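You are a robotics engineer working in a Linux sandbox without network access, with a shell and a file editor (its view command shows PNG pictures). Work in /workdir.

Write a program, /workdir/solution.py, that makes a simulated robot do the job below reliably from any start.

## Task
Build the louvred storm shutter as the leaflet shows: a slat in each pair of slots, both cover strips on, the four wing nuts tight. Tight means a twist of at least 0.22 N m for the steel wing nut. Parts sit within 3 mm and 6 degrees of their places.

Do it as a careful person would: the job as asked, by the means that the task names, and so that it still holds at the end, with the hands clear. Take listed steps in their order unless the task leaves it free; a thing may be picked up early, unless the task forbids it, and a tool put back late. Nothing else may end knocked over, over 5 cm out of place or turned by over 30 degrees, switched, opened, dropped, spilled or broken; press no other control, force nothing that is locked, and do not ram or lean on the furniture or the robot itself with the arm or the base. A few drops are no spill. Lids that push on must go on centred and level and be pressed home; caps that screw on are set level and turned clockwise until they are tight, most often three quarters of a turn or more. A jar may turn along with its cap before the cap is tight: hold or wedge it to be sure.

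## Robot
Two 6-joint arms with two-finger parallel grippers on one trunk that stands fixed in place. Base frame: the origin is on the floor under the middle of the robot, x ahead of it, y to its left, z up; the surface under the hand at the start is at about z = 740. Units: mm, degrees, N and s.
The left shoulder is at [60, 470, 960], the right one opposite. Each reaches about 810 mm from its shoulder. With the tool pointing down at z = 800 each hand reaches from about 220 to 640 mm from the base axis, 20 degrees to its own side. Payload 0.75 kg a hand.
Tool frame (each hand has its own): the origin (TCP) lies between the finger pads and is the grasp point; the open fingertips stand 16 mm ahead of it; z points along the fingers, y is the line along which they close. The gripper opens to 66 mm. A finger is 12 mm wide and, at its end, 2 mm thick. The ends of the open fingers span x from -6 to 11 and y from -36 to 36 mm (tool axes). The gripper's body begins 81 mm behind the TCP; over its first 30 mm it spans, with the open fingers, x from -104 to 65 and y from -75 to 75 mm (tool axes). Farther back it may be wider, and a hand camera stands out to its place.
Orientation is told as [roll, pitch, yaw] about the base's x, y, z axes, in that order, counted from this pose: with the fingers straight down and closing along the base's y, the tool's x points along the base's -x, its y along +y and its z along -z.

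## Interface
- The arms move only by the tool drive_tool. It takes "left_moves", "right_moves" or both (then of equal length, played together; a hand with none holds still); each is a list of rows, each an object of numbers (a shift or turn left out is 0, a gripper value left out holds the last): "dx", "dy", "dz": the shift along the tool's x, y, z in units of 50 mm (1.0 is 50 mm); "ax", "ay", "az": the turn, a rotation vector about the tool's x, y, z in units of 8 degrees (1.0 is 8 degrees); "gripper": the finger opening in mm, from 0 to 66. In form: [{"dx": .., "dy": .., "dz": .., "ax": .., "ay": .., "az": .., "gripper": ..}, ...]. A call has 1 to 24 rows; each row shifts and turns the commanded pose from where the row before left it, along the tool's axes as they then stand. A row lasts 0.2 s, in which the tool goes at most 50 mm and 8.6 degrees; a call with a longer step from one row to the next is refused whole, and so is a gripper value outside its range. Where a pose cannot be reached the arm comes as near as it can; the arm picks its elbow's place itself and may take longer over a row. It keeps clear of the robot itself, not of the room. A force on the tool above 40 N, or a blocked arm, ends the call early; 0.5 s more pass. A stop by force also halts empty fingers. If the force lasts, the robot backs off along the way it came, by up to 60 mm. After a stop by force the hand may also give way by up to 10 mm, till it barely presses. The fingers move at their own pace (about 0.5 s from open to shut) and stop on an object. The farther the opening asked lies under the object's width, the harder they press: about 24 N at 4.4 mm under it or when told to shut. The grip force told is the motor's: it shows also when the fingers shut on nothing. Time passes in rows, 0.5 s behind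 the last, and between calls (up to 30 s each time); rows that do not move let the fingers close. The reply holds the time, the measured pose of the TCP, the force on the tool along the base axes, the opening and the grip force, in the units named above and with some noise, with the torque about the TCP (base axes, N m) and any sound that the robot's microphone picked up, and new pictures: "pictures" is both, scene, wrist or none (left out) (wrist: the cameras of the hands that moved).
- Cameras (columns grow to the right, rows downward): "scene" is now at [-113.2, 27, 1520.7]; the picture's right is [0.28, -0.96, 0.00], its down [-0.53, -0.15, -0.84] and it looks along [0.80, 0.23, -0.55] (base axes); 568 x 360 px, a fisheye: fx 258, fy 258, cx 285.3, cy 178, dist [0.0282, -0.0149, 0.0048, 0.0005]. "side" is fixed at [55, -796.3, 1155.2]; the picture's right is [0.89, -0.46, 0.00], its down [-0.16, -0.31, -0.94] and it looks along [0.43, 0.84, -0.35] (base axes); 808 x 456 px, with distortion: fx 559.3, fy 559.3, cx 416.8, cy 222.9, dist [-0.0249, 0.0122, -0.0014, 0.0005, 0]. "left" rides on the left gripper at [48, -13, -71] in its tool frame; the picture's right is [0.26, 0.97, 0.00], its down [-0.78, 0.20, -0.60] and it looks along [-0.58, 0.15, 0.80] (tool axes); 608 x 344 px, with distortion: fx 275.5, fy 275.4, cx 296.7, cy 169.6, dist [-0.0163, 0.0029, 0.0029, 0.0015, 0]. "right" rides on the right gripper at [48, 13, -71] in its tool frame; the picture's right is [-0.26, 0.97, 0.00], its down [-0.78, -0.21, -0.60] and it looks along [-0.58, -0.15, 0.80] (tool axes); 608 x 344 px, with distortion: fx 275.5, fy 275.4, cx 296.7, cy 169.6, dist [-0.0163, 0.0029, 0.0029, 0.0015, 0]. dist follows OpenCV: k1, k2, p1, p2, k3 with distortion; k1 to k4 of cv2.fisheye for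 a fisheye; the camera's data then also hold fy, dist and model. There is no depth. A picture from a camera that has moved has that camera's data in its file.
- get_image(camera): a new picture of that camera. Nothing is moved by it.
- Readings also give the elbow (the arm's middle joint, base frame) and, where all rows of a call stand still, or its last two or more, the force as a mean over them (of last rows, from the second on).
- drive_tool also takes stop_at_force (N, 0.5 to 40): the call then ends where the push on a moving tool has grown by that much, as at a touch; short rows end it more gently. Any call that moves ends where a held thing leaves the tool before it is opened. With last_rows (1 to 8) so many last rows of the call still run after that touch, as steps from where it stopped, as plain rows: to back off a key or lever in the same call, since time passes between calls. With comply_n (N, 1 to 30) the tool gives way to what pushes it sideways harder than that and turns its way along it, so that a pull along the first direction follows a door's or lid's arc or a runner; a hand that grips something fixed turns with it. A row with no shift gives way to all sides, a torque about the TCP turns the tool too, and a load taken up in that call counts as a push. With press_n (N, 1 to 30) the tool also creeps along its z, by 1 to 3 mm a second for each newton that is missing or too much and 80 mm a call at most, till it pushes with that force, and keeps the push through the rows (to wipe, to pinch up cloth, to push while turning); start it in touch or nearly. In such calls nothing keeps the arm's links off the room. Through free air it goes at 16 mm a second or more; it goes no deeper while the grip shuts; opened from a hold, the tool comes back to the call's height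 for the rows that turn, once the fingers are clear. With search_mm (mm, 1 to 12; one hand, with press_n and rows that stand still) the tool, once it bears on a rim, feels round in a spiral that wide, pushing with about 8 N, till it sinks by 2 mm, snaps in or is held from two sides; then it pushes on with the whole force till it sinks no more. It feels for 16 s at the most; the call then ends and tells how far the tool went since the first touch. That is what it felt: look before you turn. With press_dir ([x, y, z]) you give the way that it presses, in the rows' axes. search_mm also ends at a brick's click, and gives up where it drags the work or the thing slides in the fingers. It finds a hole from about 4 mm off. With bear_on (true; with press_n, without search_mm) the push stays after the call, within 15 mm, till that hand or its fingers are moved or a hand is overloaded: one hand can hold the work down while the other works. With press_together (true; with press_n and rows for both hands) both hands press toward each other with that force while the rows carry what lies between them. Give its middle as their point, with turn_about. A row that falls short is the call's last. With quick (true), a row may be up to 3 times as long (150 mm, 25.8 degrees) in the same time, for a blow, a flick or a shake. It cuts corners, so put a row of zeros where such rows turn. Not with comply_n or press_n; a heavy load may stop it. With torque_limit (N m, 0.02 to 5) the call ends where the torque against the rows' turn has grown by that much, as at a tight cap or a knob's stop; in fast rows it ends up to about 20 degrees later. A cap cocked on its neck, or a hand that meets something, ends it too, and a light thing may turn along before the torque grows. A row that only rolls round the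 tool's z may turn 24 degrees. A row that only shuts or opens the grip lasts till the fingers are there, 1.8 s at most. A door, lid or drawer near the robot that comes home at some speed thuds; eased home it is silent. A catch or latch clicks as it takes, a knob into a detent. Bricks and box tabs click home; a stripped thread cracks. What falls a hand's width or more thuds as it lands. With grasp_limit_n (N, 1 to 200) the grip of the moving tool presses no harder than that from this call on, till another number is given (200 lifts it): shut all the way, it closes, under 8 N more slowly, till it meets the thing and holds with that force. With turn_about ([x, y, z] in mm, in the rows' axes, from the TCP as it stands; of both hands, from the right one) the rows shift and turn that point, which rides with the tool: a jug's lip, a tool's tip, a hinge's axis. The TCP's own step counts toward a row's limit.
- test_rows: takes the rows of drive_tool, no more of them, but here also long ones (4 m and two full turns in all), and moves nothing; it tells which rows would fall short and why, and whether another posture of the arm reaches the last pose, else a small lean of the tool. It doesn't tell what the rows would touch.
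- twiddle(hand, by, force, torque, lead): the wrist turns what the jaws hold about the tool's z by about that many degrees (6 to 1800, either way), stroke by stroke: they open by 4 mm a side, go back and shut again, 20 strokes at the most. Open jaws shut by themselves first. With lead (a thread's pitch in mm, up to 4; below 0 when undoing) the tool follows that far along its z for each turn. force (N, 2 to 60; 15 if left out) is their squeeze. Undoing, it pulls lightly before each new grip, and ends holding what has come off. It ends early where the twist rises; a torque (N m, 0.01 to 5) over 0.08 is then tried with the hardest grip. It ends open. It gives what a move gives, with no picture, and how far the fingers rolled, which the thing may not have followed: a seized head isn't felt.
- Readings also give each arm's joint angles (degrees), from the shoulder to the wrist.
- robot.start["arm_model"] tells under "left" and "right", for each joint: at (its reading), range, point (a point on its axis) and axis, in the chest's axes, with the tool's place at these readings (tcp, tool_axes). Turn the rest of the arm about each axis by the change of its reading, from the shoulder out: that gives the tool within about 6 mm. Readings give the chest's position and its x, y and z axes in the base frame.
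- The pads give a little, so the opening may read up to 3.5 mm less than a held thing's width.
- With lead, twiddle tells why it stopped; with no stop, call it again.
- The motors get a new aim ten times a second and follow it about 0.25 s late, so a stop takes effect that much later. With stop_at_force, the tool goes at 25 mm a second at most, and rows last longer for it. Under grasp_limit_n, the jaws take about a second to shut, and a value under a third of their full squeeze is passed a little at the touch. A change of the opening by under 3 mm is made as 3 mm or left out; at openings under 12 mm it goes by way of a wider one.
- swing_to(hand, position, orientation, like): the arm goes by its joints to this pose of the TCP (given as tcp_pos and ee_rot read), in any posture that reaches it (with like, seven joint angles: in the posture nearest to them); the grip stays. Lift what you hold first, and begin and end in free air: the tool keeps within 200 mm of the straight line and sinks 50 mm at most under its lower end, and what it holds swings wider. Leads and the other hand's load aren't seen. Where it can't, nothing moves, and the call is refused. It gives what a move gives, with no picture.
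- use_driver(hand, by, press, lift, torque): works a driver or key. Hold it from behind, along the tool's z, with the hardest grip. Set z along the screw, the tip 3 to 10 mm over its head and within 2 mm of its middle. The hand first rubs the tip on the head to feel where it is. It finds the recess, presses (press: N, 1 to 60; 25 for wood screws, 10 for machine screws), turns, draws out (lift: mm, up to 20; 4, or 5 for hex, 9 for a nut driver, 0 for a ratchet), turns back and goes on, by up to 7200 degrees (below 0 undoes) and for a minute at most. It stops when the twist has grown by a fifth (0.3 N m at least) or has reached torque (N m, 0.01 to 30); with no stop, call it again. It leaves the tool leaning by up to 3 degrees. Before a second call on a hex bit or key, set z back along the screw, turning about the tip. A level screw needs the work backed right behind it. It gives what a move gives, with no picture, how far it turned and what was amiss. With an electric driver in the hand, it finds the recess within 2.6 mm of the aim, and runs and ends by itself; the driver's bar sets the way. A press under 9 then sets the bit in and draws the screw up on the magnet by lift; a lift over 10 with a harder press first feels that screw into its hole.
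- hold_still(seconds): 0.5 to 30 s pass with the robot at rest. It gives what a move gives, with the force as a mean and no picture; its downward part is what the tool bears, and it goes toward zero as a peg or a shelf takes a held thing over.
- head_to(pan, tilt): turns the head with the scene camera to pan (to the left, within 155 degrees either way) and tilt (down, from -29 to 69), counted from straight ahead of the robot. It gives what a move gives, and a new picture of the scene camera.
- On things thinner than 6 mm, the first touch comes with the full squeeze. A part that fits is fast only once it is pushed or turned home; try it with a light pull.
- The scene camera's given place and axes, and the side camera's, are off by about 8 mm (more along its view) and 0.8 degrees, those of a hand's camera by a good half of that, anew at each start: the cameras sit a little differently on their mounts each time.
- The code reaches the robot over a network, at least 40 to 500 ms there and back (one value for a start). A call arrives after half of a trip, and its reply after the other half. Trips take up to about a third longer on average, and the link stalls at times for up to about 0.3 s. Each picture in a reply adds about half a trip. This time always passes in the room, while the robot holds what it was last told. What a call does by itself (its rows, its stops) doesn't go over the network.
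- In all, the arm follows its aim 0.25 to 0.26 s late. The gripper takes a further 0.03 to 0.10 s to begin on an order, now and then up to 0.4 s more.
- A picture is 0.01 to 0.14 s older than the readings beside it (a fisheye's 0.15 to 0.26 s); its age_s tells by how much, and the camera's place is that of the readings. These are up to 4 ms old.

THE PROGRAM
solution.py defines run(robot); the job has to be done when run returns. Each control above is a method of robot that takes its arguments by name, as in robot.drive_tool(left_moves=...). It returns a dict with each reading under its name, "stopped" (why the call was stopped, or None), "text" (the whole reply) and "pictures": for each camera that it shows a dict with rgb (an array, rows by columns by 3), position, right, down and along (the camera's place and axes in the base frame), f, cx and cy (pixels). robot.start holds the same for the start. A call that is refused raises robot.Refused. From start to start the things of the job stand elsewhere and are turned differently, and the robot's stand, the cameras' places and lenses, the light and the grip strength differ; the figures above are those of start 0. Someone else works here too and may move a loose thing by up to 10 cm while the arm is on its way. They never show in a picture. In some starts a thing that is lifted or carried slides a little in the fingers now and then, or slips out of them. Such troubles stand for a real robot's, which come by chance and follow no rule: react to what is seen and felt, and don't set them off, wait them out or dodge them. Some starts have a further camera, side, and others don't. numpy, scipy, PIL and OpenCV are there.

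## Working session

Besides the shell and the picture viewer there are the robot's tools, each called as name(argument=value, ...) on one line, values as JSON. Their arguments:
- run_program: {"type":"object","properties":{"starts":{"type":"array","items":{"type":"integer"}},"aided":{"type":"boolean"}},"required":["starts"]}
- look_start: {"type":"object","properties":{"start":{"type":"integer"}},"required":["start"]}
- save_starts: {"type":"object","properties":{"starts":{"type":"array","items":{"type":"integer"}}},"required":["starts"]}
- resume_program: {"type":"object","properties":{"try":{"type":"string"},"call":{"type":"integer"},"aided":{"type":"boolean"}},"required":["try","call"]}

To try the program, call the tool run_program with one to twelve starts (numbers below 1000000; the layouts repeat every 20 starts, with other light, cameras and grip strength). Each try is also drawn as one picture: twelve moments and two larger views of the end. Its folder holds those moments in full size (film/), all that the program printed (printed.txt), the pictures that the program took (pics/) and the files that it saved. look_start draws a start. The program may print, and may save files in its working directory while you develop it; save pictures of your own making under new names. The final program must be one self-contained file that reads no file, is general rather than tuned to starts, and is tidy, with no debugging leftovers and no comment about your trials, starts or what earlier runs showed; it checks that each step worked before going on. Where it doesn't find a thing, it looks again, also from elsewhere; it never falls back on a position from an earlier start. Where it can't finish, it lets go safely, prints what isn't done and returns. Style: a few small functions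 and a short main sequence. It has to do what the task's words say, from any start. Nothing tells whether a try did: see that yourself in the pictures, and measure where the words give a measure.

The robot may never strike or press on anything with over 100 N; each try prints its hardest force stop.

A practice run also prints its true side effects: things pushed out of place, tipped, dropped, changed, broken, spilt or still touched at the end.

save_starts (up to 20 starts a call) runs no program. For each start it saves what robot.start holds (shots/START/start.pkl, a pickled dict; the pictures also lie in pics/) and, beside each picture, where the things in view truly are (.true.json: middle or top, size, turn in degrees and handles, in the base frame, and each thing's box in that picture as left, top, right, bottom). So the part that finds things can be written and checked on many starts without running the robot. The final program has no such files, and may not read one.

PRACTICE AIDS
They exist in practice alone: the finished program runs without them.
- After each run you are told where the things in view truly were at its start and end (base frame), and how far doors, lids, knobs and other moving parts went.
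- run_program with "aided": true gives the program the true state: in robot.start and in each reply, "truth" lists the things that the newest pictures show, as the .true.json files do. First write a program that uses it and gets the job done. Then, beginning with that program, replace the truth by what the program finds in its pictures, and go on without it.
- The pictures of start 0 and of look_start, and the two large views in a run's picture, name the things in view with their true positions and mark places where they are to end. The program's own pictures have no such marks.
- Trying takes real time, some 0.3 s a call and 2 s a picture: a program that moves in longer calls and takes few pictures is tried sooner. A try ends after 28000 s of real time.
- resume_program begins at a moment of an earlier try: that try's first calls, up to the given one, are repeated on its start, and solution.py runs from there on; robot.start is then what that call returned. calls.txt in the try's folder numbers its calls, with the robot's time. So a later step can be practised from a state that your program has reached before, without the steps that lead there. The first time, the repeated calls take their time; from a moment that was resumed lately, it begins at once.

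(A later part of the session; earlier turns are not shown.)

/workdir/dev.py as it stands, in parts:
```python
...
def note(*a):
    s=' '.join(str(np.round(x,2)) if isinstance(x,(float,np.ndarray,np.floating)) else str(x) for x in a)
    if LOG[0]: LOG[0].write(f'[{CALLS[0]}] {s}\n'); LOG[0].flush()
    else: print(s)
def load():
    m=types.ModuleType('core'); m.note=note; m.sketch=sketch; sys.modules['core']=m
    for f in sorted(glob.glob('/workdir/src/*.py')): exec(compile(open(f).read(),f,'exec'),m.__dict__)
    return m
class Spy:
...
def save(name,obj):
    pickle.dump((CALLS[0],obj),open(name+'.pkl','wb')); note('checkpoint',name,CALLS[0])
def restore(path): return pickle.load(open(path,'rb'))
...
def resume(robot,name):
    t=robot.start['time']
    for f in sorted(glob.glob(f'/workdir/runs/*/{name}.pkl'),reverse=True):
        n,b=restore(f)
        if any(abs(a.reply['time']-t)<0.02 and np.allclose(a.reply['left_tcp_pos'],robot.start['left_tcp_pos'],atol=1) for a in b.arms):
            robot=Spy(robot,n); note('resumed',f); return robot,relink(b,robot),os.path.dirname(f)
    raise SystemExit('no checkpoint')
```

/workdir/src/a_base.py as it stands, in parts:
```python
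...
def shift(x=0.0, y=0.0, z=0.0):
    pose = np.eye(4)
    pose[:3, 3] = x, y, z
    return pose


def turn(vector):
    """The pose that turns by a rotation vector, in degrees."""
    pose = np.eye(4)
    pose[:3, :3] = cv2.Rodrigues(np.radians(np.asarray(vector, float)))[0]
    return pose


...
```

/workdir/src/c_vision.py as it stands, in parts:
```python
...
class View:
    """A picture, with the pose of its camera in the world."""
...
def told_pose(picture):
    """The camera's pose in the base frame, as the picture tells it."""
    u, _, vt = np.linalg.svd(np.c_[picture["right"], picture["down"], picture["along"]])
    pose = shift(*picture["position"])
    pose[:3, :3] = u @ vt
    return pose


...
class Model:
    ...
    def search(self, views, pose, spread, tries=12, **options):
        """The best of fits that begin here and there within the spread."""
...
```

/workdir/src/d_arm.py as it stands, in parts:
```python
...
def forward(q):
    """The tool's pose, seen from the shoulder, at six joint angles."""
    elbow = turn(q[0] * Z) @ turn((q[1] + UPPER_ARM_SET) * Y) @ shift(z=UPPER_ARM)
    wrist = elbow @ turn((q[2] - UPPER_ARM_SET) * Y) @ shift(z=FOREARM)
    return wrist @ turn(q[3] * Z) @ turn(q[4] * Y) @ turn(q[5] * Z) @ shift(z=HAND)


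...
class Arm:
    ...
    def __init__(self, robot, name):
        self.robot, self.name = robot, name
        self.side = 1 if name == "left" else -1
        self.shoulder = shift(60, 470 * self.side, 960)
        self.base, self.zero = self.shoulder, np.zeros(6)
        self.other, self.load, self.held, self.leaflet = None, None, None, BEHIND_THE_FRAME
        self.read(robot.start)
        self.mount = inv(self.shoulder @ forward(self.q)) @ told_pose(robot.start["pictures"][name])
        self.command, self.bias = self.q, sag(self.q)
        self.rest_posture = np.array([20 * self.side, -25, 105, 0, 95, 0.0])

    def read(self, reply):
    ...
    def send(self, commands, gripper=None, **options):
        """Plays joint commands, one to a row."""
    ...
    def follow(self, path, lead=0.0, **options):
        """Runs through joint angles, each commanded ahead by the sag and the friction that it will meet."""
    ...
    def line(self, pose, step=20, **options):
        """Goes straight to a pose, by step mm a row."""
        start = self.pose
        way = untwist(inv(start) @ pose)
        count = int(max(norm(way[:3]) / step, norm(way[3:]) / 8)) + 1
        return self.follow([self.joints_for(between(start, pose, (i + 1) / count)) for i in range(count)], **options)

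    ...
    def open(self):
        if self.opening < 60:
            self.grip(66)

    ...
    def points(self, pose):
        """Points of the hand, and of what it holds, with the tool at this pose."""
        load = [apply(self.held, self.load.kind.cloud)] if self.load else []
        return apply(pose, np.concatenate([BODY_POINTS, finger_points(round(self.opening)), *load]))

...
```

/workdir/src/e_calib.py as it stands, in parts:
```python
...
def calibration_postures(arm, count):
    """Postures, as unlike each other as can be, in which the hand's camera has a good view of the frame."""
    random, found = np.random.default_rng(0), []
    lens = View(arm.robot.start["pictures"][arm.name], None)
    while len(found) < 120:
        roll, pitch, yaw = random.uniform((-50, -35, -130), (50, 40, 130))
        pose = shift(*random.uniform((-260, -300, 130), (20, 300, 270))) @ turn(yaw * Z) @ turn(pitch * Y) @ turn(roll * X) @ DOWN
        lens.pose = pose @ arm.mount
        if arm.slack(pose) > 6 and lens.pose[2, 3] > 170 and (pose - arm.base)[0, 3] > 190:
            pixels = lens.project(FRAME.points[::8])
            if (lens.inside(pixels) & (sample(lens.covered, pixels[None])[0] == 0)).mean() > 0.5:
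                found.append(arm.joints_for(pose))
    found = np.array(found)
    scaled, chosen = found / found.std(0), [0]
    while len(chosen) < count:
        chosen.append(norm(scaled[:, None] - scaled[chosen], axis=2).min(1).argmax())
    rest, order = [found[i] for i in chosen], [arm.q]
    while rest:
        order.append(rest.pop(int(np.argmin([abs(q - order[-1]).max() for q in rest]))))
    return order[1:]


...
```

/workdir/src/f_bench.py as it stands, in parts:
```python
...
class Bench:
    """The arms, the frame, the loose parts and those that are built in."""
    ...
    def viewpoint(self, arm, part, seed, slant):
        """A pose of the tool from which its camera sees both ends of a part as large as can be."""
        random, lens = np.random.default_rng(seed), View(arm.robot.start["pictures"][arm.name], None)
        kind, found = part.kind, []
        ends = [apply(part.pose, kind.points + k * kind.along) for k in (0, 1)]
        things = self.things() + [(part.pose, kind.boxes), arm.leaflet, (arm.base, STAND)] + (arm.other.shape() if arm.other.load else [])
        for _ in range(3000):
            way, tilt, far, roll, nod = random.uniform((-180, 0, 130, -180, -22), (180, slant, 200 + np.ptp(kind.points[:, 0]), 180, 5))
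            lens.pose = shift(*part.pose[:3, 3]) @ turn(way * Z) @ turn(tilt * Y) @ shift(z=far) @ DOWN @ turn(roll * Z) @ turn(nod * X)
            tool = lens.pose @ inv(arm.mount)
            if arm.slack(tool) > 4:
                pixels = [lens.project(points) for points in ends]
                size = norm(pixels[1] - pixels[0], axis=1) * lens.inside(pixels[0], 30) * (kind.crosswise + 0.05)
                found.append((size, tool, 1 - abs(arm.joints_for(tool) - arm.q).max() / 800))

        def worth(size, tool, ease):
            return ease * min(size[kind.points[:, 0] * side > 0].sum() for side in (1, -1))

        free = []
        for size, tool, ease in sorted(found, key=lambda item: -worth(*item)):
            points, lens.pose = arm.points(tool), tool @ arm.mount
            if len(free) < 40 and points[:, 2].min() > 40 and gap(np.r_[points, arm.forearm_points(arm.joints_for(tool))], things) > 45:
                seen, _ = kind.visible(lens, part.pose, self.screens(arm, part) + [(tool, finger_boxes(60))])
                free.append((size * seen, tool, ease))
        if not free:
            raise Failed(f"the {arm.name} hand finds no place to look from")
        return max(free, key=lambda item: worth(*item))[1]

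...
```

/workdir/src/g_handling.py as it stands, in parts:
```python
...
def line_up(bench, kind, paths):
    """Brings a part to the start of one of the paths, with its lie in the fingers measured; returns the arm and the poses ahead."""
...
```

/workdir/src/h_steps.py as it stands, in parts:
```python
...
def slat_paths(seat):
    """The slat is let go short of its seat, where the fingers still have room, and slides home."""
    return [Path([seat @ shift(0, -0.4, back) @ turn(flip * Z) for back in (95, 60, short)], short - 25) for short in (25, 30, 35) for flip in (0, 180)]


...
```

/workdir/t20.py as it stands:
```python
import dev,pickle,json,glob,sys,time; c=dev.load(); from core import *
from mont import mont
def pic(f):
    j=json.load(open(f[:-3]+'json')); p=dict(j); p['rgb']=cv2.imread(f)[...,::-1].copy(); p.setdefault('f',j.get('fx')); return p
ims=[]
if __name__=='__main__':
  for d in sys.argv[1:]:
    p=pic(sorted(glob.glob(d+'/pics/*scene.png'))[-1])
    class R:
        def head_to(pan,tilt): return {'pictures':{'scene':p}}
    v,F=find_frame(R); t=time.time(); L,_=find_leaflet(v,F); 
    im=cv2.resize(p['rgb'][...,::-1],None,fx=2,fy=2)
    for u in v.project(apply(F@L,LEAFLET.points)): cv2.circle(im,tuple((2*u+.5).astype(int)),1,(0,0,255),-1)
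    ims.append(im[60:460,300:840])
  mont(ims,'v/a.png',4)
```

View /workdir/v/a.png

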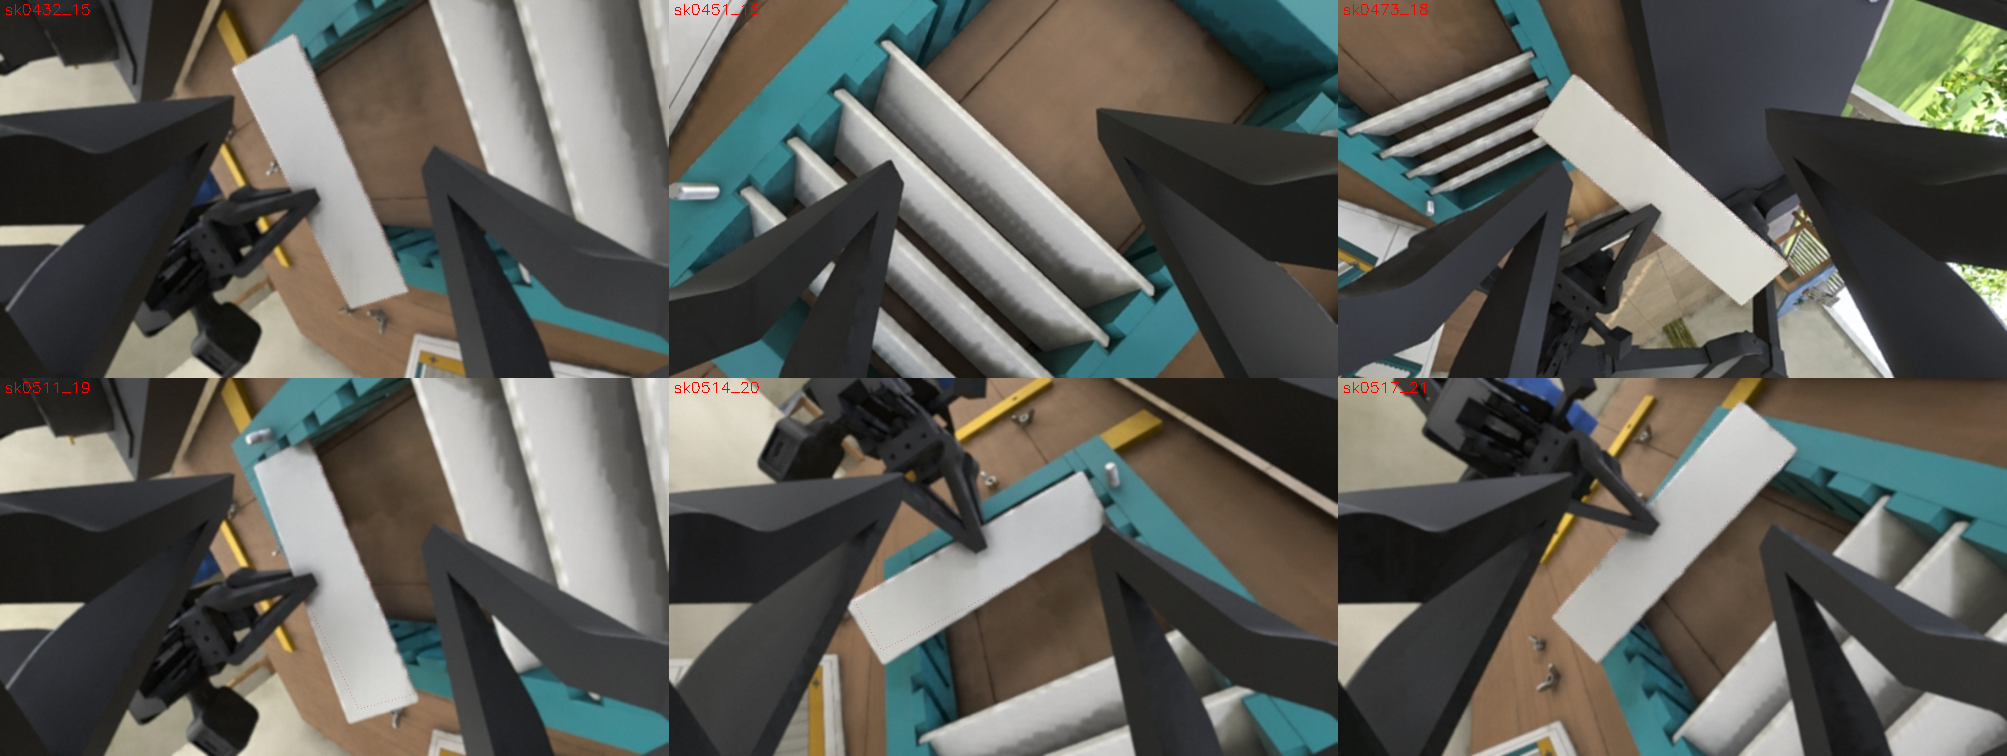

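```bash
cd /workdir && cat >> dev.py <<'E'
def trace():
    import core
    out=open('trace.txt','w'); send=core.Arm.send
    def f(a,commands,gripper=None,**o):
        goal=commands[-1]+core.sag(commands[-1])-a.bias; r=send(a,commands,gripper,**o); p=a.pose
        out.write(f"[{CALLS[0]}] {a.name[0]} n{len(commands)} g{gripper} q{np.round(a.q,2)} e{np.round(a.q-goal,2)} b{np.round(a.bias,2)} p{np.round(p[:3,3],1)} low{a.points(p)[:,2].min():.0f} F{a.force} M{a.reply[a.name+'_moment']} o{a.opening}\n".replace('  ',' ').replace('  ',' ')); out.flush(); return r
    core.Arm.send=f
E
cat > solution.py <<'E'
import sys,pickle; sys.path.insert(0,'/workdir')
import dev; from dev import note,sketch
c=dev.load(); from core import *
def run(robot):
    robot,b,d=dev.resume(robot,'slat3'); dev.trace()
    arm,mouth,end=line_up(b,SLAT,slat_paths(shift(0,SLOTS[4],23.3)@turn(45*X)))
    arm.line(shift(z=40)@arm.pose)
    for a in b.arms:
        c0=a.command.copy(); rec=[]
        for s in [0.25]*8+[0]+[-0.25]*14+[0]+[0.25]*10:
            c0=c0+s
            if s: a.send([c0])
            else: a.read(robot.hold_still(seconds=5))
            rec.append(np.r_[c0,a.q])
        np.save(a.name+'.npy',rec)
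E
```

```text
(no output)
```

resume_program(try="013_start18", call=451)

```text
start 18: the program crashed; ended at 662 s after 0 calls; force stops 0; side effects: none; picture: runs/014_start18/film.png
truly, at the start (base frame, mm): white louvre slat middle [329.0, 371.0, 772.0], turned -95.0 degrees; white louvre slat middle [327.0, 344.0, 772.0], turned -95.0 degrees; white louvre slat middle [325.0, 317.0, 772.0], turned -95.0 degrees; white louvre slat middle [322.0, 290.0, 772.0], turned -95.0 degrees; white louvre slat middle [320.0, 263.0, 772.0], turned -95.0 degrees; white louvre slat middle [318.0, 237.0, 772.0], turned -95.0 degrees; white louvre slat middle [316.0, 210.0, 772.0], turned -95.0 degrees; white louvre slat middle [313.0, 183.0, 772.0], turned -95.0 degrees; yellow cover strip middle [366.0, -285.0, 746.0], turned 0.0 degrees; yellow cover strip middle [409.0, -518.0, 746.0], turned 0.0 degrees; steel wing nut middle [381.0, -342.0, 750.0], turned 112.0 degrees; steel wing nut middle [648.0, -335.0, 750.0], turned 103.0 degrees; steel wing nut middle [296.0, -445.0, 750.0], turned 162.0 degrees; steel wing nut middle [637.0, -254.0, 750.0], turned -164.0 degrees; teal shutter frame middle [390.0, -50.0, 772.0], turned -90.0 degrees; wooden slat holder middle [321.0, 277.0, 751.0], turned -95.0 degrees
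truly, at the end (base frame, mm): white louvre slat middle [329.0, 371.0, 772.0], turned -95.0 degrees; white louvre slat middle [327.0, 344.0, 772.0], turned -95.0 degrees; white louvre slat middle [325.0, 317.0, 772.0], turned -95.0 degrees; white louvre slat middle [322.0, 291.0, 772.0], turned -95.0 degrees; white louvre slat middle [391.0, -32.0, 763.0], turned -90.0 degrees; white louvre slat middle [390.0, 4.0, 763.0], turned -90.0 degrees; white louvre slat middle [391.0, 40.0, 763.0], turned -90.0 degrees; white louvre slat middle [391.0, 76.0, 763.0], turned -90.0 degrees; yellow cover strip middle [366.0, -285.0, 746.0], turned 0.0 degrees; yellow cover strip middle [409.0, -518.0, 746.0], turned 0.0 degrees; steel wing nut middle [381.0, -342.0, 750.0], turned 112.0 degrees; steel wing nut middle [648.0, -335.0, 750.0], turned 103.0 degrees; steel wing nut middle [296.0, -445.0, 750.0], turned 162.0 degrees; steel wing nut middle [637.0, -254.0, 750.0], turned -164.0 degrees; teal shutter frame middle [390.0, -50.0, 772.0], turned -90.0 degrees; leaflet middle [684.0, 32.0, 873.0], turned -76.0 degrees
no checkpoint
```

```bash
cd /workdir && python - <<'E'
s=open('src/d_arm.py').read()
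s=s.replace('''        self.mount = inv(self.shoulder @ forward(self.q)) @ told_pose(robot.start["pictures"][name])
''','''        self.lens = View(robot.start["pictures"][name], None)
        self.mount = inv(self.shoulder @ forward(self.q)) @ told_pose(self.lens.lens)
''')
open('src/d_arm.py','w').write(s)
s=open('src/e_calib.py').read()
s=s.replace('''    random, found = np.random.default_rng(0), []
    lens = View(arm.robot.start["pictures"][arm.name], None)
''','''    random, lens, found = np.random.default_rng(0), arm.lens, []
''')
open('src/e_calib.py','w').write(s)
s=open('src/f_bench.py').read()
s=s.replace('View(arm.robot.start["pictures"][arm.name], None)','arm.lens')
open('src/f_bench.py','w').write(s)
s=open('dev.py').read()
s=s.replace("""if any(abs(a.reply['time']-t)<0.02 and np.allclose(a.reply['left_tcp_pos'],robot.start['left_tcp_pos'],atol=1) for a in b.arms):
""","""if any(abs(a.reply['time']-t)<1.5 and np.allclose(a.reply['left_tcp_pos'],robot.start['left_tcp_pos'],atol=1.5) for a in b.arms):
            for a in b.arms:
                if not hasattr(a,'lens'):
                    import core; from t20 import pic; a.lens=core.View(pic(sorted(glob.glob(os.path.dirname(f)+f'/pics/*{a.name}.png'))[0]),None)
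""")
open('dev.py','w').write(s)
s=open('t20.py').read()
s=s.replace("import dev,pickle,json,glob,sys,time; c=dev.load(); from core import *","import json,cv2")
open('t20.py','w').write(s[:s.index("ims=[]")])
E
ls runs/013_start18/pics | head -4; python -c "
import dev; c=dev.load(); n,b=dev.restore('runs/013_start18/slat3.pkl'); print(n,[a.reply['time'] for a in b.arms])"; sed -n 449,452p runs/013_start18/calls.txt
```

```text
000_left.json
000_left.png
000_right.json
000_right.png
451 [651.9, 661.4]
449 660.3 s drive_tool
450 661.4 s hold_still
451 661.6 s get_image
452 667.6 s drive_tool
```

resume_program(try="013_start18", call=451)

```text
start 18: the program ran to its end; ended at 819 s after 112 calls; force stops 0; side effects: sh slat3 is still touched; sh slat3 does not stay where it was left; picture: runs/015_start18/film.png
truly, at the start (base frame, mm): white louvre slat middle [329.0, 371.0, 772.0], turned -95.0 degrees; white louvre slat middle [327.0, 344.0, 772.0], turned -95.0 degrees; white louvre slat middle [325.0, 317.0, 772.0], turned -95.0 degrees; white louvre slat middle [322.0, 290.0, 772.0], turned -95.0 degrees; white louvre slat middle [320.0, 263.0, 772.0], turned -95.0 degrees; white louvre slat middle [318.0, 237.0, 772.0], turned -95.0 degrees; white louvre slat middle [316.0, 210.0, 772.0], turned -95.0 degrees; white louvre slat middle [313.0, 183.0, 772.0], turned -95.0 degrees; yellow cover strip middle [366.0, -285.0, 746.0], turned 0.0 degrees; yellow cover strip middle [409.0, -518.0, 746.0], turned 0.0 degrees; steel wing nut middle [381.0, -342.0, 750.0], turned 112.0 degrees; steel wing nut middle [648.0, -335.0, 750.0], turned 103.0 degrees; steel wing nut middle [296.0, -445.0, 750.0], turned 162.0 degrees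; steel wing nut middle [637.0, -254.0, 750.0], turned -164.0 degrees; teal shutter frame middle [390.0, -50.0, 772.0], turned -90.0 degrees; wooden slat holder middle [321.0, 277.0, 751.0], turned -95.0 degrees
truly, at the end (base frame, mm): white louvre slat middle [329.0, 371.0, 772.0], turned -95.0 degrees; white louvre slat middle [327.0, 344.0, 772.0], turned -95.0 degrees; white louvre slat middle [325.0, 317.0, 772.0], turned -95.0 degrees; white louvre slat middle [381.0, -130.0, 873.0], turned -93.0 degrees; white louvre slat middle [391.0, -32.0, 763.0], turned -90.0 degrees; white louvre slat middle [390.0, 4.0, 763.0], turned -90.0 degrees; white louvre slat middle [391.0, 40.0, 763.0], turned -90.0 degrees; white louvre slat middle [391.0, 76.0, 763.0], turned -90.0 degrees; yellow cover strip middle [366.0, -285.0, 746.0], turned 0.0 degrees; yellow cover strip middle [409.0, -518.0, 746.0], turned 0.0 degrees; steel wing nut middle [381.0, -342.0, 750.0], turned 112.0 degrees; steel wing nut middle [648.0, -335.0, 750.0], turned 103.0 degrees; steel wing nut middle [296.0, -445.0, 750.0], turned 162.0 degrees; steel wing nut middle [637.0, -254.0, 750.0], turned -164.0 degrees; teal shutter frame middle [390.0, -50.0, 772.0], turned -90.0 degrees; leaflet middle [684.0, 32.0, 873.0], turned -76.0 degrees
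```

```bash
cd /workdir && cut -c1-160 runs/015_start18/log.txt | tail -5; awk -F'[][]' '$2>=483 && $2<=500' runs/015_start18/trace.txt | cut -c1-220; sed -n 484,494p runs/013_start18/calls.txt | tr '\n' ';'; python - <<'E'
import numpy as np
np.set_printoptions(suppress=True,precision=2,linewidth=200)
for n in ('right','left'):
    r=np.load(f'/workdir/runs/015_start18/{n}.npy'); print(n,r[0,6:]); d=r[:,6:]-r[:,:6]
    for j in range(6): print(j,' '.join(f'{x:5.2f}' for x in d[:,j]))
E
```

```text
[472] hold slat left [-1.38  0.03  1.22 -0.61  0.19  0.05] 115 0.73
[482] down [ 2.44  1.67 -2.75 -0.33  0.22 -0.47] [-1.  -1.7  0. ]
[484] grip slat right [-0.31  0.47 -0.08 -0.21  0.03 -0.01] 5.8 33.1 [-1.4 -2.  -0.5]
[494] hold slat right [ 1.02  0.29 -0.12  0.34 -0.27 -0.02] 125 0.67
[494] frame [ 0.1   0.51  0.16 -0.   -0.    0.02] 67 0.81
[483] r n1 gNone q[ 86.22 12.73 125.14 -109.82 72.55 102.07] e[ 0.24 -0.04 0.27 0.19 -0.29 -0.41] b[ 0.1 0.94 0.03 0.25 -0.21 0.06] p[-149.6 8.9 281.1] low209 F[ 0.3 -1.7 -0.5] M[0.0, 0.04, 0.01] o16.8
[484] r n2 g0 q[ 86.2 12.73 125.08 -109.81 72.52 102.02] e[ 0.21 -0.04 0.24 0.17 -0.31 -0.46] b[ 0.08 0.94 0.04 0.22 -0.21 0.06] p[-149.5 9.1 281.4] low209 F[-1.4 -2. -0.5] M[0.03, -0.03, 0.08] o5.8
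[485] l n2 g15.8 q[-45.1 49.33 57.41 -84.49 101.58 -29.32] e[ 0.31 -0.35 -0.49 0.54 -0.17 -0.31] b[0.16 1.35 0.01 0.45 0.11 0.12] p[-106.5 27.7 278.9] low186 F[-1.5 1.2 -0.2] M[0.02, 0.01, -0.06] o15.8
[486] l n6 gNone q[-40.53 52.76 49.5 -83.42 106.36 -33.45] e[-0.12 -0.44 -0.66 0.62 0.02 -0.61] b[0.16 1.35 0.01 0.45 0.11 0.12] p[-65.6 51. 281.8] low190 F[-3.4 2. 0.3] M[-0.03, -0.06, 0.04] o15.8
[487] l n14 gNone q[ 21.41 -24.51 105.55 -1.07 95.08 0.92] e[ 1.19 1.03 0.25 -1.22 0.28 0.62] b[0.16 1.35 0.01 0.45 0.11 0.12] p[-105.8 603.3 363.8] low347 F[ 1.7 -0.7 1.4] M[-0.05, 0.0, 0.03] o15.8
[488] r n19 gNone q[ 37.37 1.25 105.05 18.1 58.45 -2.41] e[ 0.22 0.73 0.38 -0.09 0.37 0.31] b[ 0.08 0.94 0.04 0.22 -0.21 0.06] p[ -37.4 -127. 244.8] low170 F[-0.2 0.3 0.3] M[-0.02, 0.06, -0.01] o5.8
[489] r n7 gNone q[ 25.08 20.06 112.47 70.57 46.1 -17.58] e[ 0.24 -0.63 -0.35 -0.23 0.17 0.34] b[ 0.08 0.94 0.04 0.22 -0.21 0.06] p[ 4.1 -101.6 136.5] low100 F[0.6 0.8 0. ] M[-0.06, -0.02, 0.03] o5.8
[490] r n2 gNone q[ 25.09 24.06 113.09 75.45 44.3 -23.69] e[-0.03 -0.59 -0.53 0.05 0.25 0.55] b[ 0.08 0.94 0.04 0.22 -0.21 0.06] p[ 5.2 -100.8 108.3] low73 F[0.3 0.3 1.1] M[0.0, 0.01, 0.02] o5.8
[491] l n2 g66 q[ 21.51 -24.61 105.78 -0.78 94.95 1.05] e[ 1.29 0.93 0.48 -0.93 0.15 0.75] b[0.16 1.35 0.01 0.45 0.11 0.12] p[-106.7 604.4 363. ] low347 F[2.1 0.6 1.5] M[-0.03, 0.05, 0.0] o65.8
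[492] l n21 gNone q[-58.22 35.13 82.92 12.04 20.61 71.16] e[ 0.02 -0.71 0.48 1.25 0.8 -1.15] b[0.16 1.35 0.01 0.45 0.11 0.12] p[ 12.5 6.6 138.6] low104 F[-1.9 2.5 0.3] M[0.06, 0.02, 0.02] o65.8
[495] r n3 gNone q[ 25.07 18.74 112.54 69.8 46.59 -15.14] e[ 0.09 0.48 0.78 0.64 -0.57 -0.27] b[ 0.08 0.94 0.04 0.22 -0.21 0.06] p[ 3.1 -101.8 145.5] low109 F[-0.4 0.8 -0.3] M[-0.01, 0.01, -0.04] o5.8
[496] l n1 gNone q[-58.17 35.45 82.86 11.62 20.31 72.51] e[-0.17 -0.64 0.17 0.58 0.25 -0.06] b[0.16 1.35 0.01 0.45 0.11 0.12] p[ 12.6 6.1 136.1] low101 F[-1.9 2. 0.1] M[-0.04, -0.03, 0.01] o65.8
[497] l n1 gNone q[-57.96 35.77 82.79 11.93 21.13 72.68] e[-0.21 -0.57 -0.15 0.64 0.82 -0.14] b[0.16 1.35 0.01 0.45 0.11 0.12] p[ 14.1 9.8 131.4] low97 F[-1.7 1.9 0.6] M[-0.03, 0.0, -0.05] o65.8
[498] l n1 gNone q[-57.53 35.94 82.85 11.37 21.06 73.72] e[-0.03 -0.65 -0.34 -0.18 0.5 0.65] b[0.16 1.35 0.01 0.45 0.11 0.12] p[ 17. 12.2 129.3] low95 F[0. 0.2 1.3] M[-0.05, -0.01, 0.03] o65.8
[499] l n1 gNone q[-57.48 36.2 82.96 12.47 21.31 73.01] e[-0.23 -0.64 -0.48 0.68 0.5 -0.3 ] b[0.16 1.35 0.01 0.45 0.11 0.12] p[ 18. 14.7 125.5] low91 F[ 0.3 -0.2 1.1] M[0.0, -0.03, -0.01] o65.8
[500] l n1 gNone q[-57.12 36.43 83.29 12.78 21.6 73.49] e[-0.12 -0.66 -0.4 0.74 0.54 -0.08] b[0.16 1.35 0.01 0.45 0.11 0.12] p[ 20.1 19.6 120.3] low86 F[0.1 0.4 1.6] M[-0.05, -0.07, 0.0] o65.8
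484 714.5 s drive_tool;485 715.7 s drive_tool;486 717.0 s drive_tool;487 718.9 s drive_tool;488 722.4 s drive_tool;489 724.8 s drive_tool;490 730.5 s drive_tool;491 732.3 s drive_tool;492 733.8 s drive_tool;493 735.6 s drive_tool;494 736.5 s drive_tool;right [ 25.07  18.32 111.85  69.5   47.   -14.62]
0 -0.24 -0.34 -0.32 -0.18 -0.26 -0.37 -0.34 -0.25 -0.20  0.06  0.31  0.31  0.36  0.45  0.54  0.30  0.32  0.32  0.41  0.34  0.12  0.36  0.38  0.31  0.04 -0.19 -0.33 -0.48 -0.28 -0.22 -0.41 -0.38 -0.21 -0.36
1 -0.00 -0.29 -0.27 -0.50 -0.42 -0.48 -0.44 -0.59 -0.52 -0.28  0.03  0.23  0.51  0.76  0.73  0.85  0.79  0.80  0.91  0.86  0.96  0.87  0.80  0.77  0.50  0.18 -0.05 -0.30 -0.49 -0.63 -0.41 -0.38 -0.57 -0.61
2 -0.20 -0.26 -0.52 -0.33 -0.31 -0.46 -0.24 -0.36 -0.24  0.09  0.16  0.38  0.43  0.51  0.46  0.65  0.43  0.62  0.40  0.22  0.28  0.53  0.49  0.30  0.07 -0.16 -0.41 -0.48 -0.28 -0.24 -0.35 -0.39 -0.18 -0.32
3 -0.12  0.17 -0.14 -0.16 -0.20 -0.43 -0.06 -0.23 -0.21  0.17 -0.33  0.05  0.29  0.27  0.03  0.34  0.01  0.29  0.04 -0.31  0.10  0.19  0.17  0.12 -0.03 -0.35 -0.14 -0.33 -0.18 -0.40  0.05 -0.09  0.00 -0.33
4 -0.20 -0.07  0.07 -0.13 -0.04 -0.07  0.02 -0.13 -0.13 -0.04  0.25  0.39  0.20 -0.00 -0.04  0.22  0.28  0.21  0.13  0.39  0.61  0.31  0.12  0.16  0.02  0.19 -0.04  0.29  0.04 -0.20  0.10  0.12 -0.16  0.03
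5 -0.05 -0.29  0.06  0.07  0.07  0.09 -0.15  0.14  0.18  0.28  0.63  0.73  0.35  0.25  0.59  0.22  0.35  0.14  0.28  0.48  0.14  0.38  0.50  0.49  0.09  0.25  0.11  0.46  0.08  0.27  0.09 -0.18 -0.00 -0.01
left [-58.17  35.45  82.86  11.62  20.31  72.51]
0 -0.33 -0.37 -0.19 -0.39 -0.28 -0.48 -0.27 -0.30 -0.29  0.02  0.25  0.31  0.41  0.24  0.31  0.43  0.32  0.35  0.29  0.27  0.29  0.34  0.33  0.30  0.07 -0.20 -0.39 -0.39 -0.47 -0.36 -0.25 -0.34 -0.31 -0.49
1 -0.50 -0.42 -0.51 -0.49 -0.52 -0.53 -0.38 -0.31 -0.25  0.00  0.27  0.52  0.76  0.99  1.17  1.19  1.16  1.22  1.18  1.22  1.24  1.06  1.12  0.97  0.71  0.47  0.23 -0.03 -0.31 -0.28 -0.37 -0.43 -0.52 -0.53
2  0.17 -0.15 -0.35 -0.49 -0.41 -0.35 -0.61 -0.72 -0.56 -0.28 -0.11  0.04  0.13  0.01  0.06  0.22  0.13 -0.09  0.15  0.23  0.21  0.19  0.06 -0.13 -0.40 -0.60 -0.65 -0.56 -0.60 -0.81 -0.60 -0.51 -0.49 -0.41
3  0.13  0.19 -0.63  0.23  0.29  1.21 -0.64 -0.30  0.22 -0.23  0.35  0.84 -0.04  0.58  0.72 -0.12  0.58  0.56  0.99  0.64  0.85  1.00  0.75  0.54  0.11  0.24 -0.12  0.61  0.97  0.25 -0.35 -0.10 -0.05  0.81
4  0.14  0.71  0.39  0.39  0.43  0.37  0.57  0.51  0.55  0.81  0.75  0.72  0.60  0.89  0.88  0.60  0.71  0.98  0.60  0.53  0.66  0.45  0.68  0.69  0.58  0.65  0.50  0.14  0.41  0.61  0.43  0.63  0.50  0.42
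5 -0.18 -0.26  0.54 -0.42 -0.20 -1.10  0.47  0.40 -0.05  0.35 -0.08 -0.53  0.32 -0.21 -0.30  0.10 -0.07  0.05 -0.55 -0.66 -0.50 -0.68 -0.66 -0.47 -0.24 -0.38 -0.14 -0.53 -0.90 -0.62 -0.12  0.08 -0.09 -0.91
```

```bash
cd /workdir && cat > solution.py <<'E'
import sys,pickle; sys.path.insert(0,'/workdir')
import dev; from dev import note,sketch
c=dev.load(); from core import *
def run(robot):
    robot=dev.Spy(robot,0); b=Bench(robot); dev.trace()
    rng=np.random.default_rng(1)
    for a in b.arms: a.follow([a.rest_posture],gripper=66)
    for a in b.arms:
        rec=[]
        for q in ([0,-20,110,0,80,0],[-10,0,100,0,70,30],[-20,20,80,40,60,-40],[-30,40,50,-40,80,90],[-40,55,30,0,70,0],[-30,20,110,80,40,-90],[-30,30,90,-90,90,100],[0,10,60,0,90,0]):
            q=np.array(q,float)*[a.side,1,1,a.side,1,a.side]; a.follow([q]); c0=a.command.copy()
            for k in range(7):
                s=(-1)**k; a.send([c0+s*0.5,c0+s*1.0,c0+s*1.5]); 
                if k: rec.append(np.r_[s,a.q,a.q-a.command])
        np.save(a.name+'.npy',rec); a.follow([a.rest_posture])
    note(a.reply['text'],list(a.reply))
    a=b.right
    for q in ([100,-10,130,-100,70,100],[110,-40,150,-60,90,50],[90,-50,160,0,110,0],[60,-55,140,60,110,0]):
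        a.follow([np.array(q,float)]); note(q,a.q,a.reply['stopped'],a.reply['text'][-300:])
    a.follow([a.rest_posture]); note(a.q)
E
```

```text
(no output)
```

run_program(starts=[0,2,4])

```text
start 0: the program crashed; ended at 60 s after 37 calls; force stops 0; side effects: none; picture: runs/016_start0/film.png
truly, at the start (base frame, mm): white louvre slat middle [446.0, 522.0, 772.0], turned -60.0 degrees; white louvre slat middle [460.0, 499.0, 772.0], turned -60.0 degrees; white louvre slat middle [473.0, 475.0, 772.0], turned -60.0 degrees; white louvre slat middle [487.0, 452.0, 772.0], turned -60.0 degrees; white louvre slat middle [500.0, 428.0, 772.0], turned -60.0 degrees; white louvre slat middle [513.0, 405.0, 772.0], turned -60.0 degrees; white louvre slat middle [527.0, 381.0, 772.0], turned -60.0 degrees; white louvre slat middle [540.0, 358.0, 772.0], turned -60.0 degrees; yellow cover strip middle [480.0, -153.0, 746.0], turned -4.0 degrees; yellow cover strip middle [485.0, -220.0, 746.0], turned 0.0 degrees; steel wing nut middle [555.0, -291.0, 750.0], turned -10.0 degrees; steel wing nut middle [505.0, -411.0, 750.0], turned 129.0 degrees; steel wing nut middle [320.0, -339.0, 750.0], turned 15.0 degrees; steel wing nut middle [314.0, -274.0, 750.0], turned 142.0 degrees; teal shutter frame middle [490.0, 100.0, 772.0], turned -90.0 degrees; wooden slat holder middle [493.0, 440.0, 751.0], turned -60.0 degrees
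truly, at the end (base frame, mm): white louvre slat middle [446.0, 522.0, 772.0], turned -60.0 degrees; white louvre slat middle [460.0, 499.0, 772.0], turned -60.0 degrees; white louvre slat middle [473.0, 475.0, 772.0], turned -60.0 degrees; white louvre slat middle [487.0, 452.0, 772.0], turned -60.0 degrees; white louvre slat middle [500.0, 428.0, 772.0], turned -60.0 degrees; white louvre slat middle [513.0, 405.0, 772.0], turned -60.0 degrees; white louvre slat middle [527.0, 381.0, 772.0], turned -60.0 degrees; white louvre slat middle [540.0, 358.0, 772.0], turned -60.0 degrees; yellow cover strip middle [480.0, -153.0, 746.0], turned -4.0 degrees; yellow cover strip middle [485.0, -220.0, 746.0], turned 0.0 degrees; steel wing nut middle [555.0, -291.0, 750.0], turned -10.0 degrees; steel wing nut middle [505.0, -411.0, 750.0], turned 129.0 degrees; steel wing nut middle [320.0, -339.0, 750.0], turned 15.0 degrees; steel wing nut middle [314.0, -274.0, 750.0], turned 142.0 degrees; teal shutter frame middle [490.0, 100.0, 772.0], turned -90.0 degrees; leaflet middle [784.0, 18.0, 873.0], turned -91.0 degrees
Traceback (most recent call last):
  File "solution.py", line 13, in run
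    s=(-1)**k; a.send([c0+s*0.5,c0+s*1.0,c0+s*1.5]);
               ~~~~~~^^^^^^^^^^^^^^^^^^^^^^^^^^^^^^
  File "/workdir/dev.py", line 57, in f
    goal=commands[-1]+core.sag(commands[-1])-a.bias; r=send(a,commands,gripper,**o); p=a.pose
                                                       ~~~~^^^^^^^^^^^^^^^^^^^^^^^^
  File "/workdir/src/d_arm.py", line 104, in send
    self.read(self.robot.drive_tool(**{self.name + "_moves": rows[i:i + 24]}, **options))
              ~~~~~~~~~~~~~~~~~~~~~^^^^^^^^^^^^^^^^^^^^^^^^^^^^^^^^^^^^^^^^^^^^^^^^^^^^^
  File "/workdir/dev.py", line 18, in f
    CALLS[0]+=1; r=getattr(s._r,n)(**k)
                   ~~~~~~~~~~~~~~~^^^^^
Refused: row 1 steps farther than a row can; nothing moved

start 2: the program crashed; ended at 53 s after 37 calls; force stops 0; side effects: none; picture: runs/016_start2/film.png
truly, at the start (base frame, mm): white louvre slat middle [509.0, 407.0, 772.0], turned -101.0 degrees; white louvre slat middle [504.0, 380.0, 772.0], turned -101.0 degrees; white louvre slat middle [498.0, 354.0, 772.0], turned -101.0 degrees; white louvre slat middle [493.0, 327.0, 772.0], turned -101.0 degrees; white louvre slat middle [488.0, 301.0, 772.0], turned -101.0 degrees; white louvre slat middle [482.0, 274.0, 772.0], turned -101.0 degrees; white louvre slat middle [477.0, 248.0, 772.0], turned -101.0 degrees; white louvre slat middle [471.0, 222.0, 772.0], turned -101.0 degrees; yellow cover strip middle [535.0, -300.0, 746.0], turned 0.0 degrees; yellow cover strip middle [514.0, -362.0, 746.0], turned 2.0 degrees; steel wing nut middle [621.0, -447.0, 750.0], turned 29.0 degrees; steel wing nut middle [483.0, -260.0, 750.0], turned -178.0 degrees; steel wing nut middle [508.0, -580.0, 750.0], turned 113.0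 degrees; steel wing nut middle [553.0, -462.0, 750.0], turned -67.0 degrees; wooden slat holder middle [490.0, 314.0, 751.0], turned -101.0 degrees; teal shutter frame middle [540.0, -50.0, 772.0], turned -90.0 degrees
truly, at the end (base frame, mm): white louvre slat middle [509.0, 407.0, 772.0], turned -101.0 degrees; white louvre slat middle [504.0, 380.0, 772.0], turned -101.0 degrees; white louvre slat middle [498.0, 354.0, 772.0], turned -101.0 degrees; white louvre slat middle [493.0, 327.0, 772.0], turned -101.0 degrees; white louvre slat middle [488.0, 301.0, 772.0], turned -101.0 degrees; white louvre slat middle [482.0, 274.0, 772.0], turned -101.0 degrees; white louvre slat middle [477.0, 248.0, 772.0], turned -101.0 degrees; white louvre slat middle [471.0, 222.0, 772.0], turned -101.0 degrees; yellow cover strip middle [535.0, -300.0, 746.0], turned 0.0 degrees; yellow cover strip middle [514.0, -362.0, 746.0], turned 2.0 degrees; steel wing nut middle [621.0, -447.0, 750.0], turned 29.0 degrees; steel wing nut middle [483.0, -260.0, 750.0], turned -178.0 degrees; steel wing nut middle [508.0, -580.0, 750.0], turned 113.0 degrees; steel wing nut middle [553.0, -462.0, 750.0], turned -67.0 degrees; teal shutter frame middle [540.0, -50.0, 772.0], turned -90.0 degrees; leaflet middle [872.0, 4.0, 873.0], turned -95.0 degrees
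Traceback (most recent call last):
  File "solution.py", line 13, in run
    s=(-1)**k; a.send([c0+s*0.5,c0+s*1.0,c0+s*1.5]);
               ~~~~~~^^^^^^^^^^^^^^^^^^^^^^^^^^^^^^
  File "/workdir/dev.py", line 57, in f
    goal=commands[-1]+core.sag(commands[-1])-a.bias; r=send(a,commands,gripper,**o); p=a.pose
                                                       ~~~~^^^^^^^^^^^^^^^^^^^^^^^^
  File "/workdir/src/d_arm.py", line 104, in send
    self.read(self.robot.drive_tool(**{self.name + "_moves": rows[i:i + 24]}, **options))
              ~~~~~~~~~~~~~~~~~~~~~^^^^^^^^^^^^^^^^^^^^^^^^^^^^^^^^^^^^^^^^^^^^^^^^^^^^^
  File "/workdir/dev.py", line 18, in f
    CALLS[0]+=1; r=getattr(s._r,n)(**k)
                   ~~~~~~~~~~~~~~~^^^^^
Refused: row 1 steps farther than a row can; nothing moved

start 4: the program crashed; ended at 53 s after 37 calls; force stops 0; side effects: none; picture: runs/016_start4/film.png
truly, at the start (base frame, mm): white louvre slat middle [364.0, 506.0, 772.0], turned -80.0 degrees; white louvre slat middle [368.0, 479.0, 772.0], turned -80.0 degrees; white louvre slat middle [373.0, 452.0, 772.0], turned -80.0 degrees; white louvre slat middle [378.0, 426.0, 772.0], turned -80.0 degrees; white louvre slat middle [383.0, 399.0, 772.0], turned -80.0 degrees; white louvre slat middle [388.0, 373.0, 772.0], turned -80.0 degrees; white louvre slat middle [393.0, 346.0, 772.0], turned -80.0 degrees; white louvre slat middle [397.0, 320.0, 772.0], turned -80.0 degrees; yellow cover strip middle [393.0, -199.0, 746.0], turned -5.0 degrees; yellow cover strip middle [474.0, -282.0, 746.0], turned 3.0 degrees; steel wing nut middle [509.0, -443.0, 750.0], turned -49.0 degrees; steel wing nut middle [475.0, -368.0, 750.0], turned 113.0 degrees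; steel wing nut middle [227.0, -375.0, 750.0], turned -100.0 degrees; steel wing nut middle [223.0, -282.0, 750.0], turned -170.0 degrees; teal shutter frame middle [390.0, 50.0, 772.0], turned -90.0 degrees; wooden slat holder middle [381.0, 413.0, 751.0], turned -80.0 degrees
truly, at the end (base frame, mm): white louvre slat middle [364.0, 506.0, 772.0], turned -80.0 degrees; white louvre slat middle [368.0, 479.0, 772.0], turned -80.0 degrees; white louvre slat middle [373.0, 452.0, 772.0], turned -80.0 degrees; white louvre slat middle [378.0, 426.0, 772.0], turned -80.0 degrees; white louvre slat middle [383.0, 399.0, 772.0], turned -80.0 degrees; white louvre slat middle [388.0, 373.0, 772.0], turned -80.0 degrees; white louvre slat middle [393.0, 346.0, 772.0], turned -80.0 degrees; white louvre slat middle [397.0, 320.0, 772.0], turned -80.0 degrees; yellow cover strip middle [393.0, -199.0, 746.0], turned -5.0 degrees; yellow cover strip middle [474.0, -282.0, 746.0], turned 3.0 degrees; steel wing nut middle [509.0, -443.0, 750.0], turned -49.0 degrees; steel wing nut middle [475.0, -368.0, 750.0], turned 113.0 degrees; steel wing nut middle [227.0, -375.0, 750.0], turned -100.0 degrees; steel wing nut middle [223.0, -282.0, 750.0], turned -170.0 degrees; leaflet middle [694.0, 100.0, 873.0], turned -84.0 degrees; teal shutter frame middle [390.0, 50.0, 772.0], turned -90.0 degrees
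Traceback (most recent call last):
  File "solution.py", line 13, in run
    s=(-1)**k; a.send([c0+s*0.5,c0+s*1.0,c0+s*1.5]);
               ~~~~~~^^^^^^^^^^^^^^^^^^^^^^^^^^^^^^
  File "/workdir/dev.py", line 57, in f
    goal=commands[-1]+core.sag(commands[-1])-a.bias; r=send(a,commands,gripper,**o); p=a.pose
                                                       ~~~~^^^^^^^^^^^^^^^^^^^^^^^^
  File "/workdir/src/d_arm.py", line 104, in send
    self.read(self.robot.drive_tool(**{self.name + "_moves": rows[i:i + 24]}, **options))
              ~~~~~~~~~~~~~~~~~~~~~^^^^^^^^^^^^^^^^^^^^^^^^^^^^^^^^^^^^^^^^^^^^^^^^^^^^^
  File "/workdir/dev.py", line 18, in f
    CALLS[0]+=1; r=getattr(s._r,n)(**k)
                   ~~~~~~~~~~~~~~~^^^^^
Refused: row 1 steps farther than a row can; nothing moved
```

```bash
cd /workdir && sed -i 's/a.send(\[c0+s\*0.5,c0+s\*1.0,c0+s\*1.5\])/a.send([c0-s*0.3,c0+s*0.6,c0+s*1.2,c0+s*1.5])/' solution.py && cat > t23.py <<'E'
import re,sys,numpy as np,dev; c=dev.load(); from core import *
for d in sys.argv[1:]:
    L=[l for l in open(d+'/trace.txt')]
    g=lambda l,k: np.array(re.search(' '+k+r'\[([^\]]*)\]',l).group(1).replace(',',' ').split(),float)
    i=2; print(d)
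    while i+8<=len(L):
        blk=L[i+2:i+8]
        if not all(' n3 ' in l or ' n4 ' in l for l in blk): i+=1; continue
        e=np.array([g(l,'e')-g(l,'b') for l in blk]); q=g(blk[0],'q'); s=np.array([-1,1]*3)[:,None]
        print(blk[0].split()[1],q.round(),'sag %.2f'%sag(q)[1],'h',-(e*s).mean(0),'mean',e.mean(0)); i+=8
E
python t23.py runs/016_start{0,2,4}
```

```text
runs/016_start0
l [ -1. -20. 110.  -2.  78.  -1.] sag 0.51 h [0.25 0.45 0.46 0.23 0.22 0.15] mean [ 0.08 -0.63  0.32 -0.3  -0.1   0.09]
l [-11.  -0.  99.  -1.  69.  29.] sag 0.92 h [0.28 0.6  0.42 0.23 0.19 0.26] mean [-0.07 -0.66  0.1  -0.06  0.12 -0.07]
l [-21.  20.  79.  38.  59. -41.] sag 1.31 h [0.27 0.7  0.45 0.17 0.2  0.18] mean [-0.13 -0.79  0.02 -0.21  0.29 -0.01]
l [-32.  40.  48. -41.  79.  89.] sag 1.63 h [0.27 0.82 0.46 0.19 0.1  0.26] mean [-0.16 -0.93  0.09  0.63 -0.03 -0.21]
runs/016_start2
l [ -1. -20. 110.  -2.  78.  -1.] sag 0.52 h [ 0.45  0.45  0.49 -0.03  0.14  0.4 ] mean [ 0.62 -0.69  0.54 -0.99 -0.1   0.53]
l [-11.  -0.  99.  -2.  68.  29.] sag 0.92 h [0.39 0.52 0.49 0.04 0.03 0.4 ] mean [ 0.19 -0.89  0.42 -0.77 -0.04  0.26]
l [-21.  20.  79.  38.  58. -41.] sag 1.31 h [0.36 0.67 0.45 0.15 0.04 0.4 ] mean [ 0.02 -1.07  0.41 -0.86 -0.12  0.07]
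l [-31.  40.  49. -42.  79.  89.] sag 1.63 h [0.32 0.94 0.2  0.2  0.26 0.11] mean [ 0.04 -1.34  0.28 -0.12  0.    0.1 ]
runs/016_start4
l [ -1. -20. 110.  -2.  79.  -1.] sag 0.52 h [0.31 0.49 0.36 0.11 0.25 0.27] mean [ 0.64 -0.62  0.54 -0.9  -0.15  0.55]
l [-11.  -0.  99.  -2.  69.  30.] sag 0.92 h [0.33 0.6  0.41 0.18 0.12 0.3 ] mean [ 0.1  -0.79  0.17 -0.61  0.16  0.1 ]
l [-21.  20.  79.  38.  58. -42.] sag 1.31 h [ 0.34  0.77  0.21 -0.    0.33  0.51] mean [ 0.05 -0.91  0.5  -0.61 -0.12 -0.17]
l [-31.  39.  49. -41.  79.  89.] sag 1.63 h [0.33 0.83 0.03 0.27 0.25 0.15] mean [ 0.07 -0.89  0.11  0.1  -0.07 -0.01]
```

run_program(starts=[18])

```text
start 18: the program ran to its end; ended at 246 s after 139 calls; force stops 0; side effects: none; picture: runs/017_start18/film.png
truly, at the start (base frame, mm): white louvre slat middle [329.0, 371.0, 772.0], turned -95.0 degrees; white louvre slat middle [327.0, 344.0, 772.0], turned -95.0 degrees; white louvre slat middle [325.0, 317.0, 772.0], turned -95.0 degrees; white louvre slat middle [322.0, 290.0, 772.0], turned -95.0 degrees; white louvre slat middle [320.0, 263.0, 772.0], turned -95.0 degrees; white louvre slat middle [318.0, 237.0, 772.0], turned -95.0 degrees; white louvre slat middle [316.0, 210.0, 772.0], turned -95.0 degrees; white louvre slat middle [313.0, 183.0, 772.0], turned -95.0 degrees; yellow cover strip middle [366.0, -285.0, 746.0], turned 0.0 degrees; yellow cover strip middle [409.0, -518.0, 746.0], turned 0.0 degrees; steel wing nut middle [381.0, -342.0, 750.0], turned 112.0 degrees; steel wing nut middle [648.0, -335.0, 750.0], turned 103.0 degrees; steel wing nut middle [296.0, -445.0, 750.0], turned 162.0 degrees; steel wing nut middle [637.0, -254.0, 750.0], turned -164.0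 degrees; teal shutter frame middle [390.0, -50.0, 772.0], turned -90.0 degrees; wooden slat holder middle [321.0, 277.0, 751.0], turned -95.0 degrees
truly, at the end (base frame, mm): white louvre slat middle [329.0, 371.0, 772.0], turned -95.0 degrees; white louvre slat middle [327.0, 344.0, 772.0], turned -95.0 degrees; white louvre slat middle [325.0, 317.0, 772.0], turned -95.0 degrees; white louvre slat middle [322.0, 290.0, 772.0], turned -95.0 degrees; white louvre slat middle [320.0, 263.0, 772.0], turned -95.0 degrees; white louvre slat middle [318.0, 237.0, 772.0], turned -95.0 degrees; white louvre slat middle [316.0, 210.0, 772.0], turned -95.0 degrees; white louvre slat middle [313.0, 183.0, 772.0], turned -95.0 degrees; yellow cover strip middle [366.0, -285.0, 746.0], turned 0.0 degrees; yellow cover strip middle [409.0, -518.0, 746.0], turned 0.0 degrees; steel wing nut middle [381.0, -342.0, 750.0], turned 112.0 degrees; steel wing nut middle [648.0, -335.0, 750.0], turned 103.0 degrees; steel wing nut middle [296.0, -445.0, 750.0], turned 162.0 degrees; steel wing nut middle [637.0, -254.0, 750.0], turned -164.0 degrees; wooden slat holder middle [321.0, 277.0, 751.0], turned -95.0 degrees
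```

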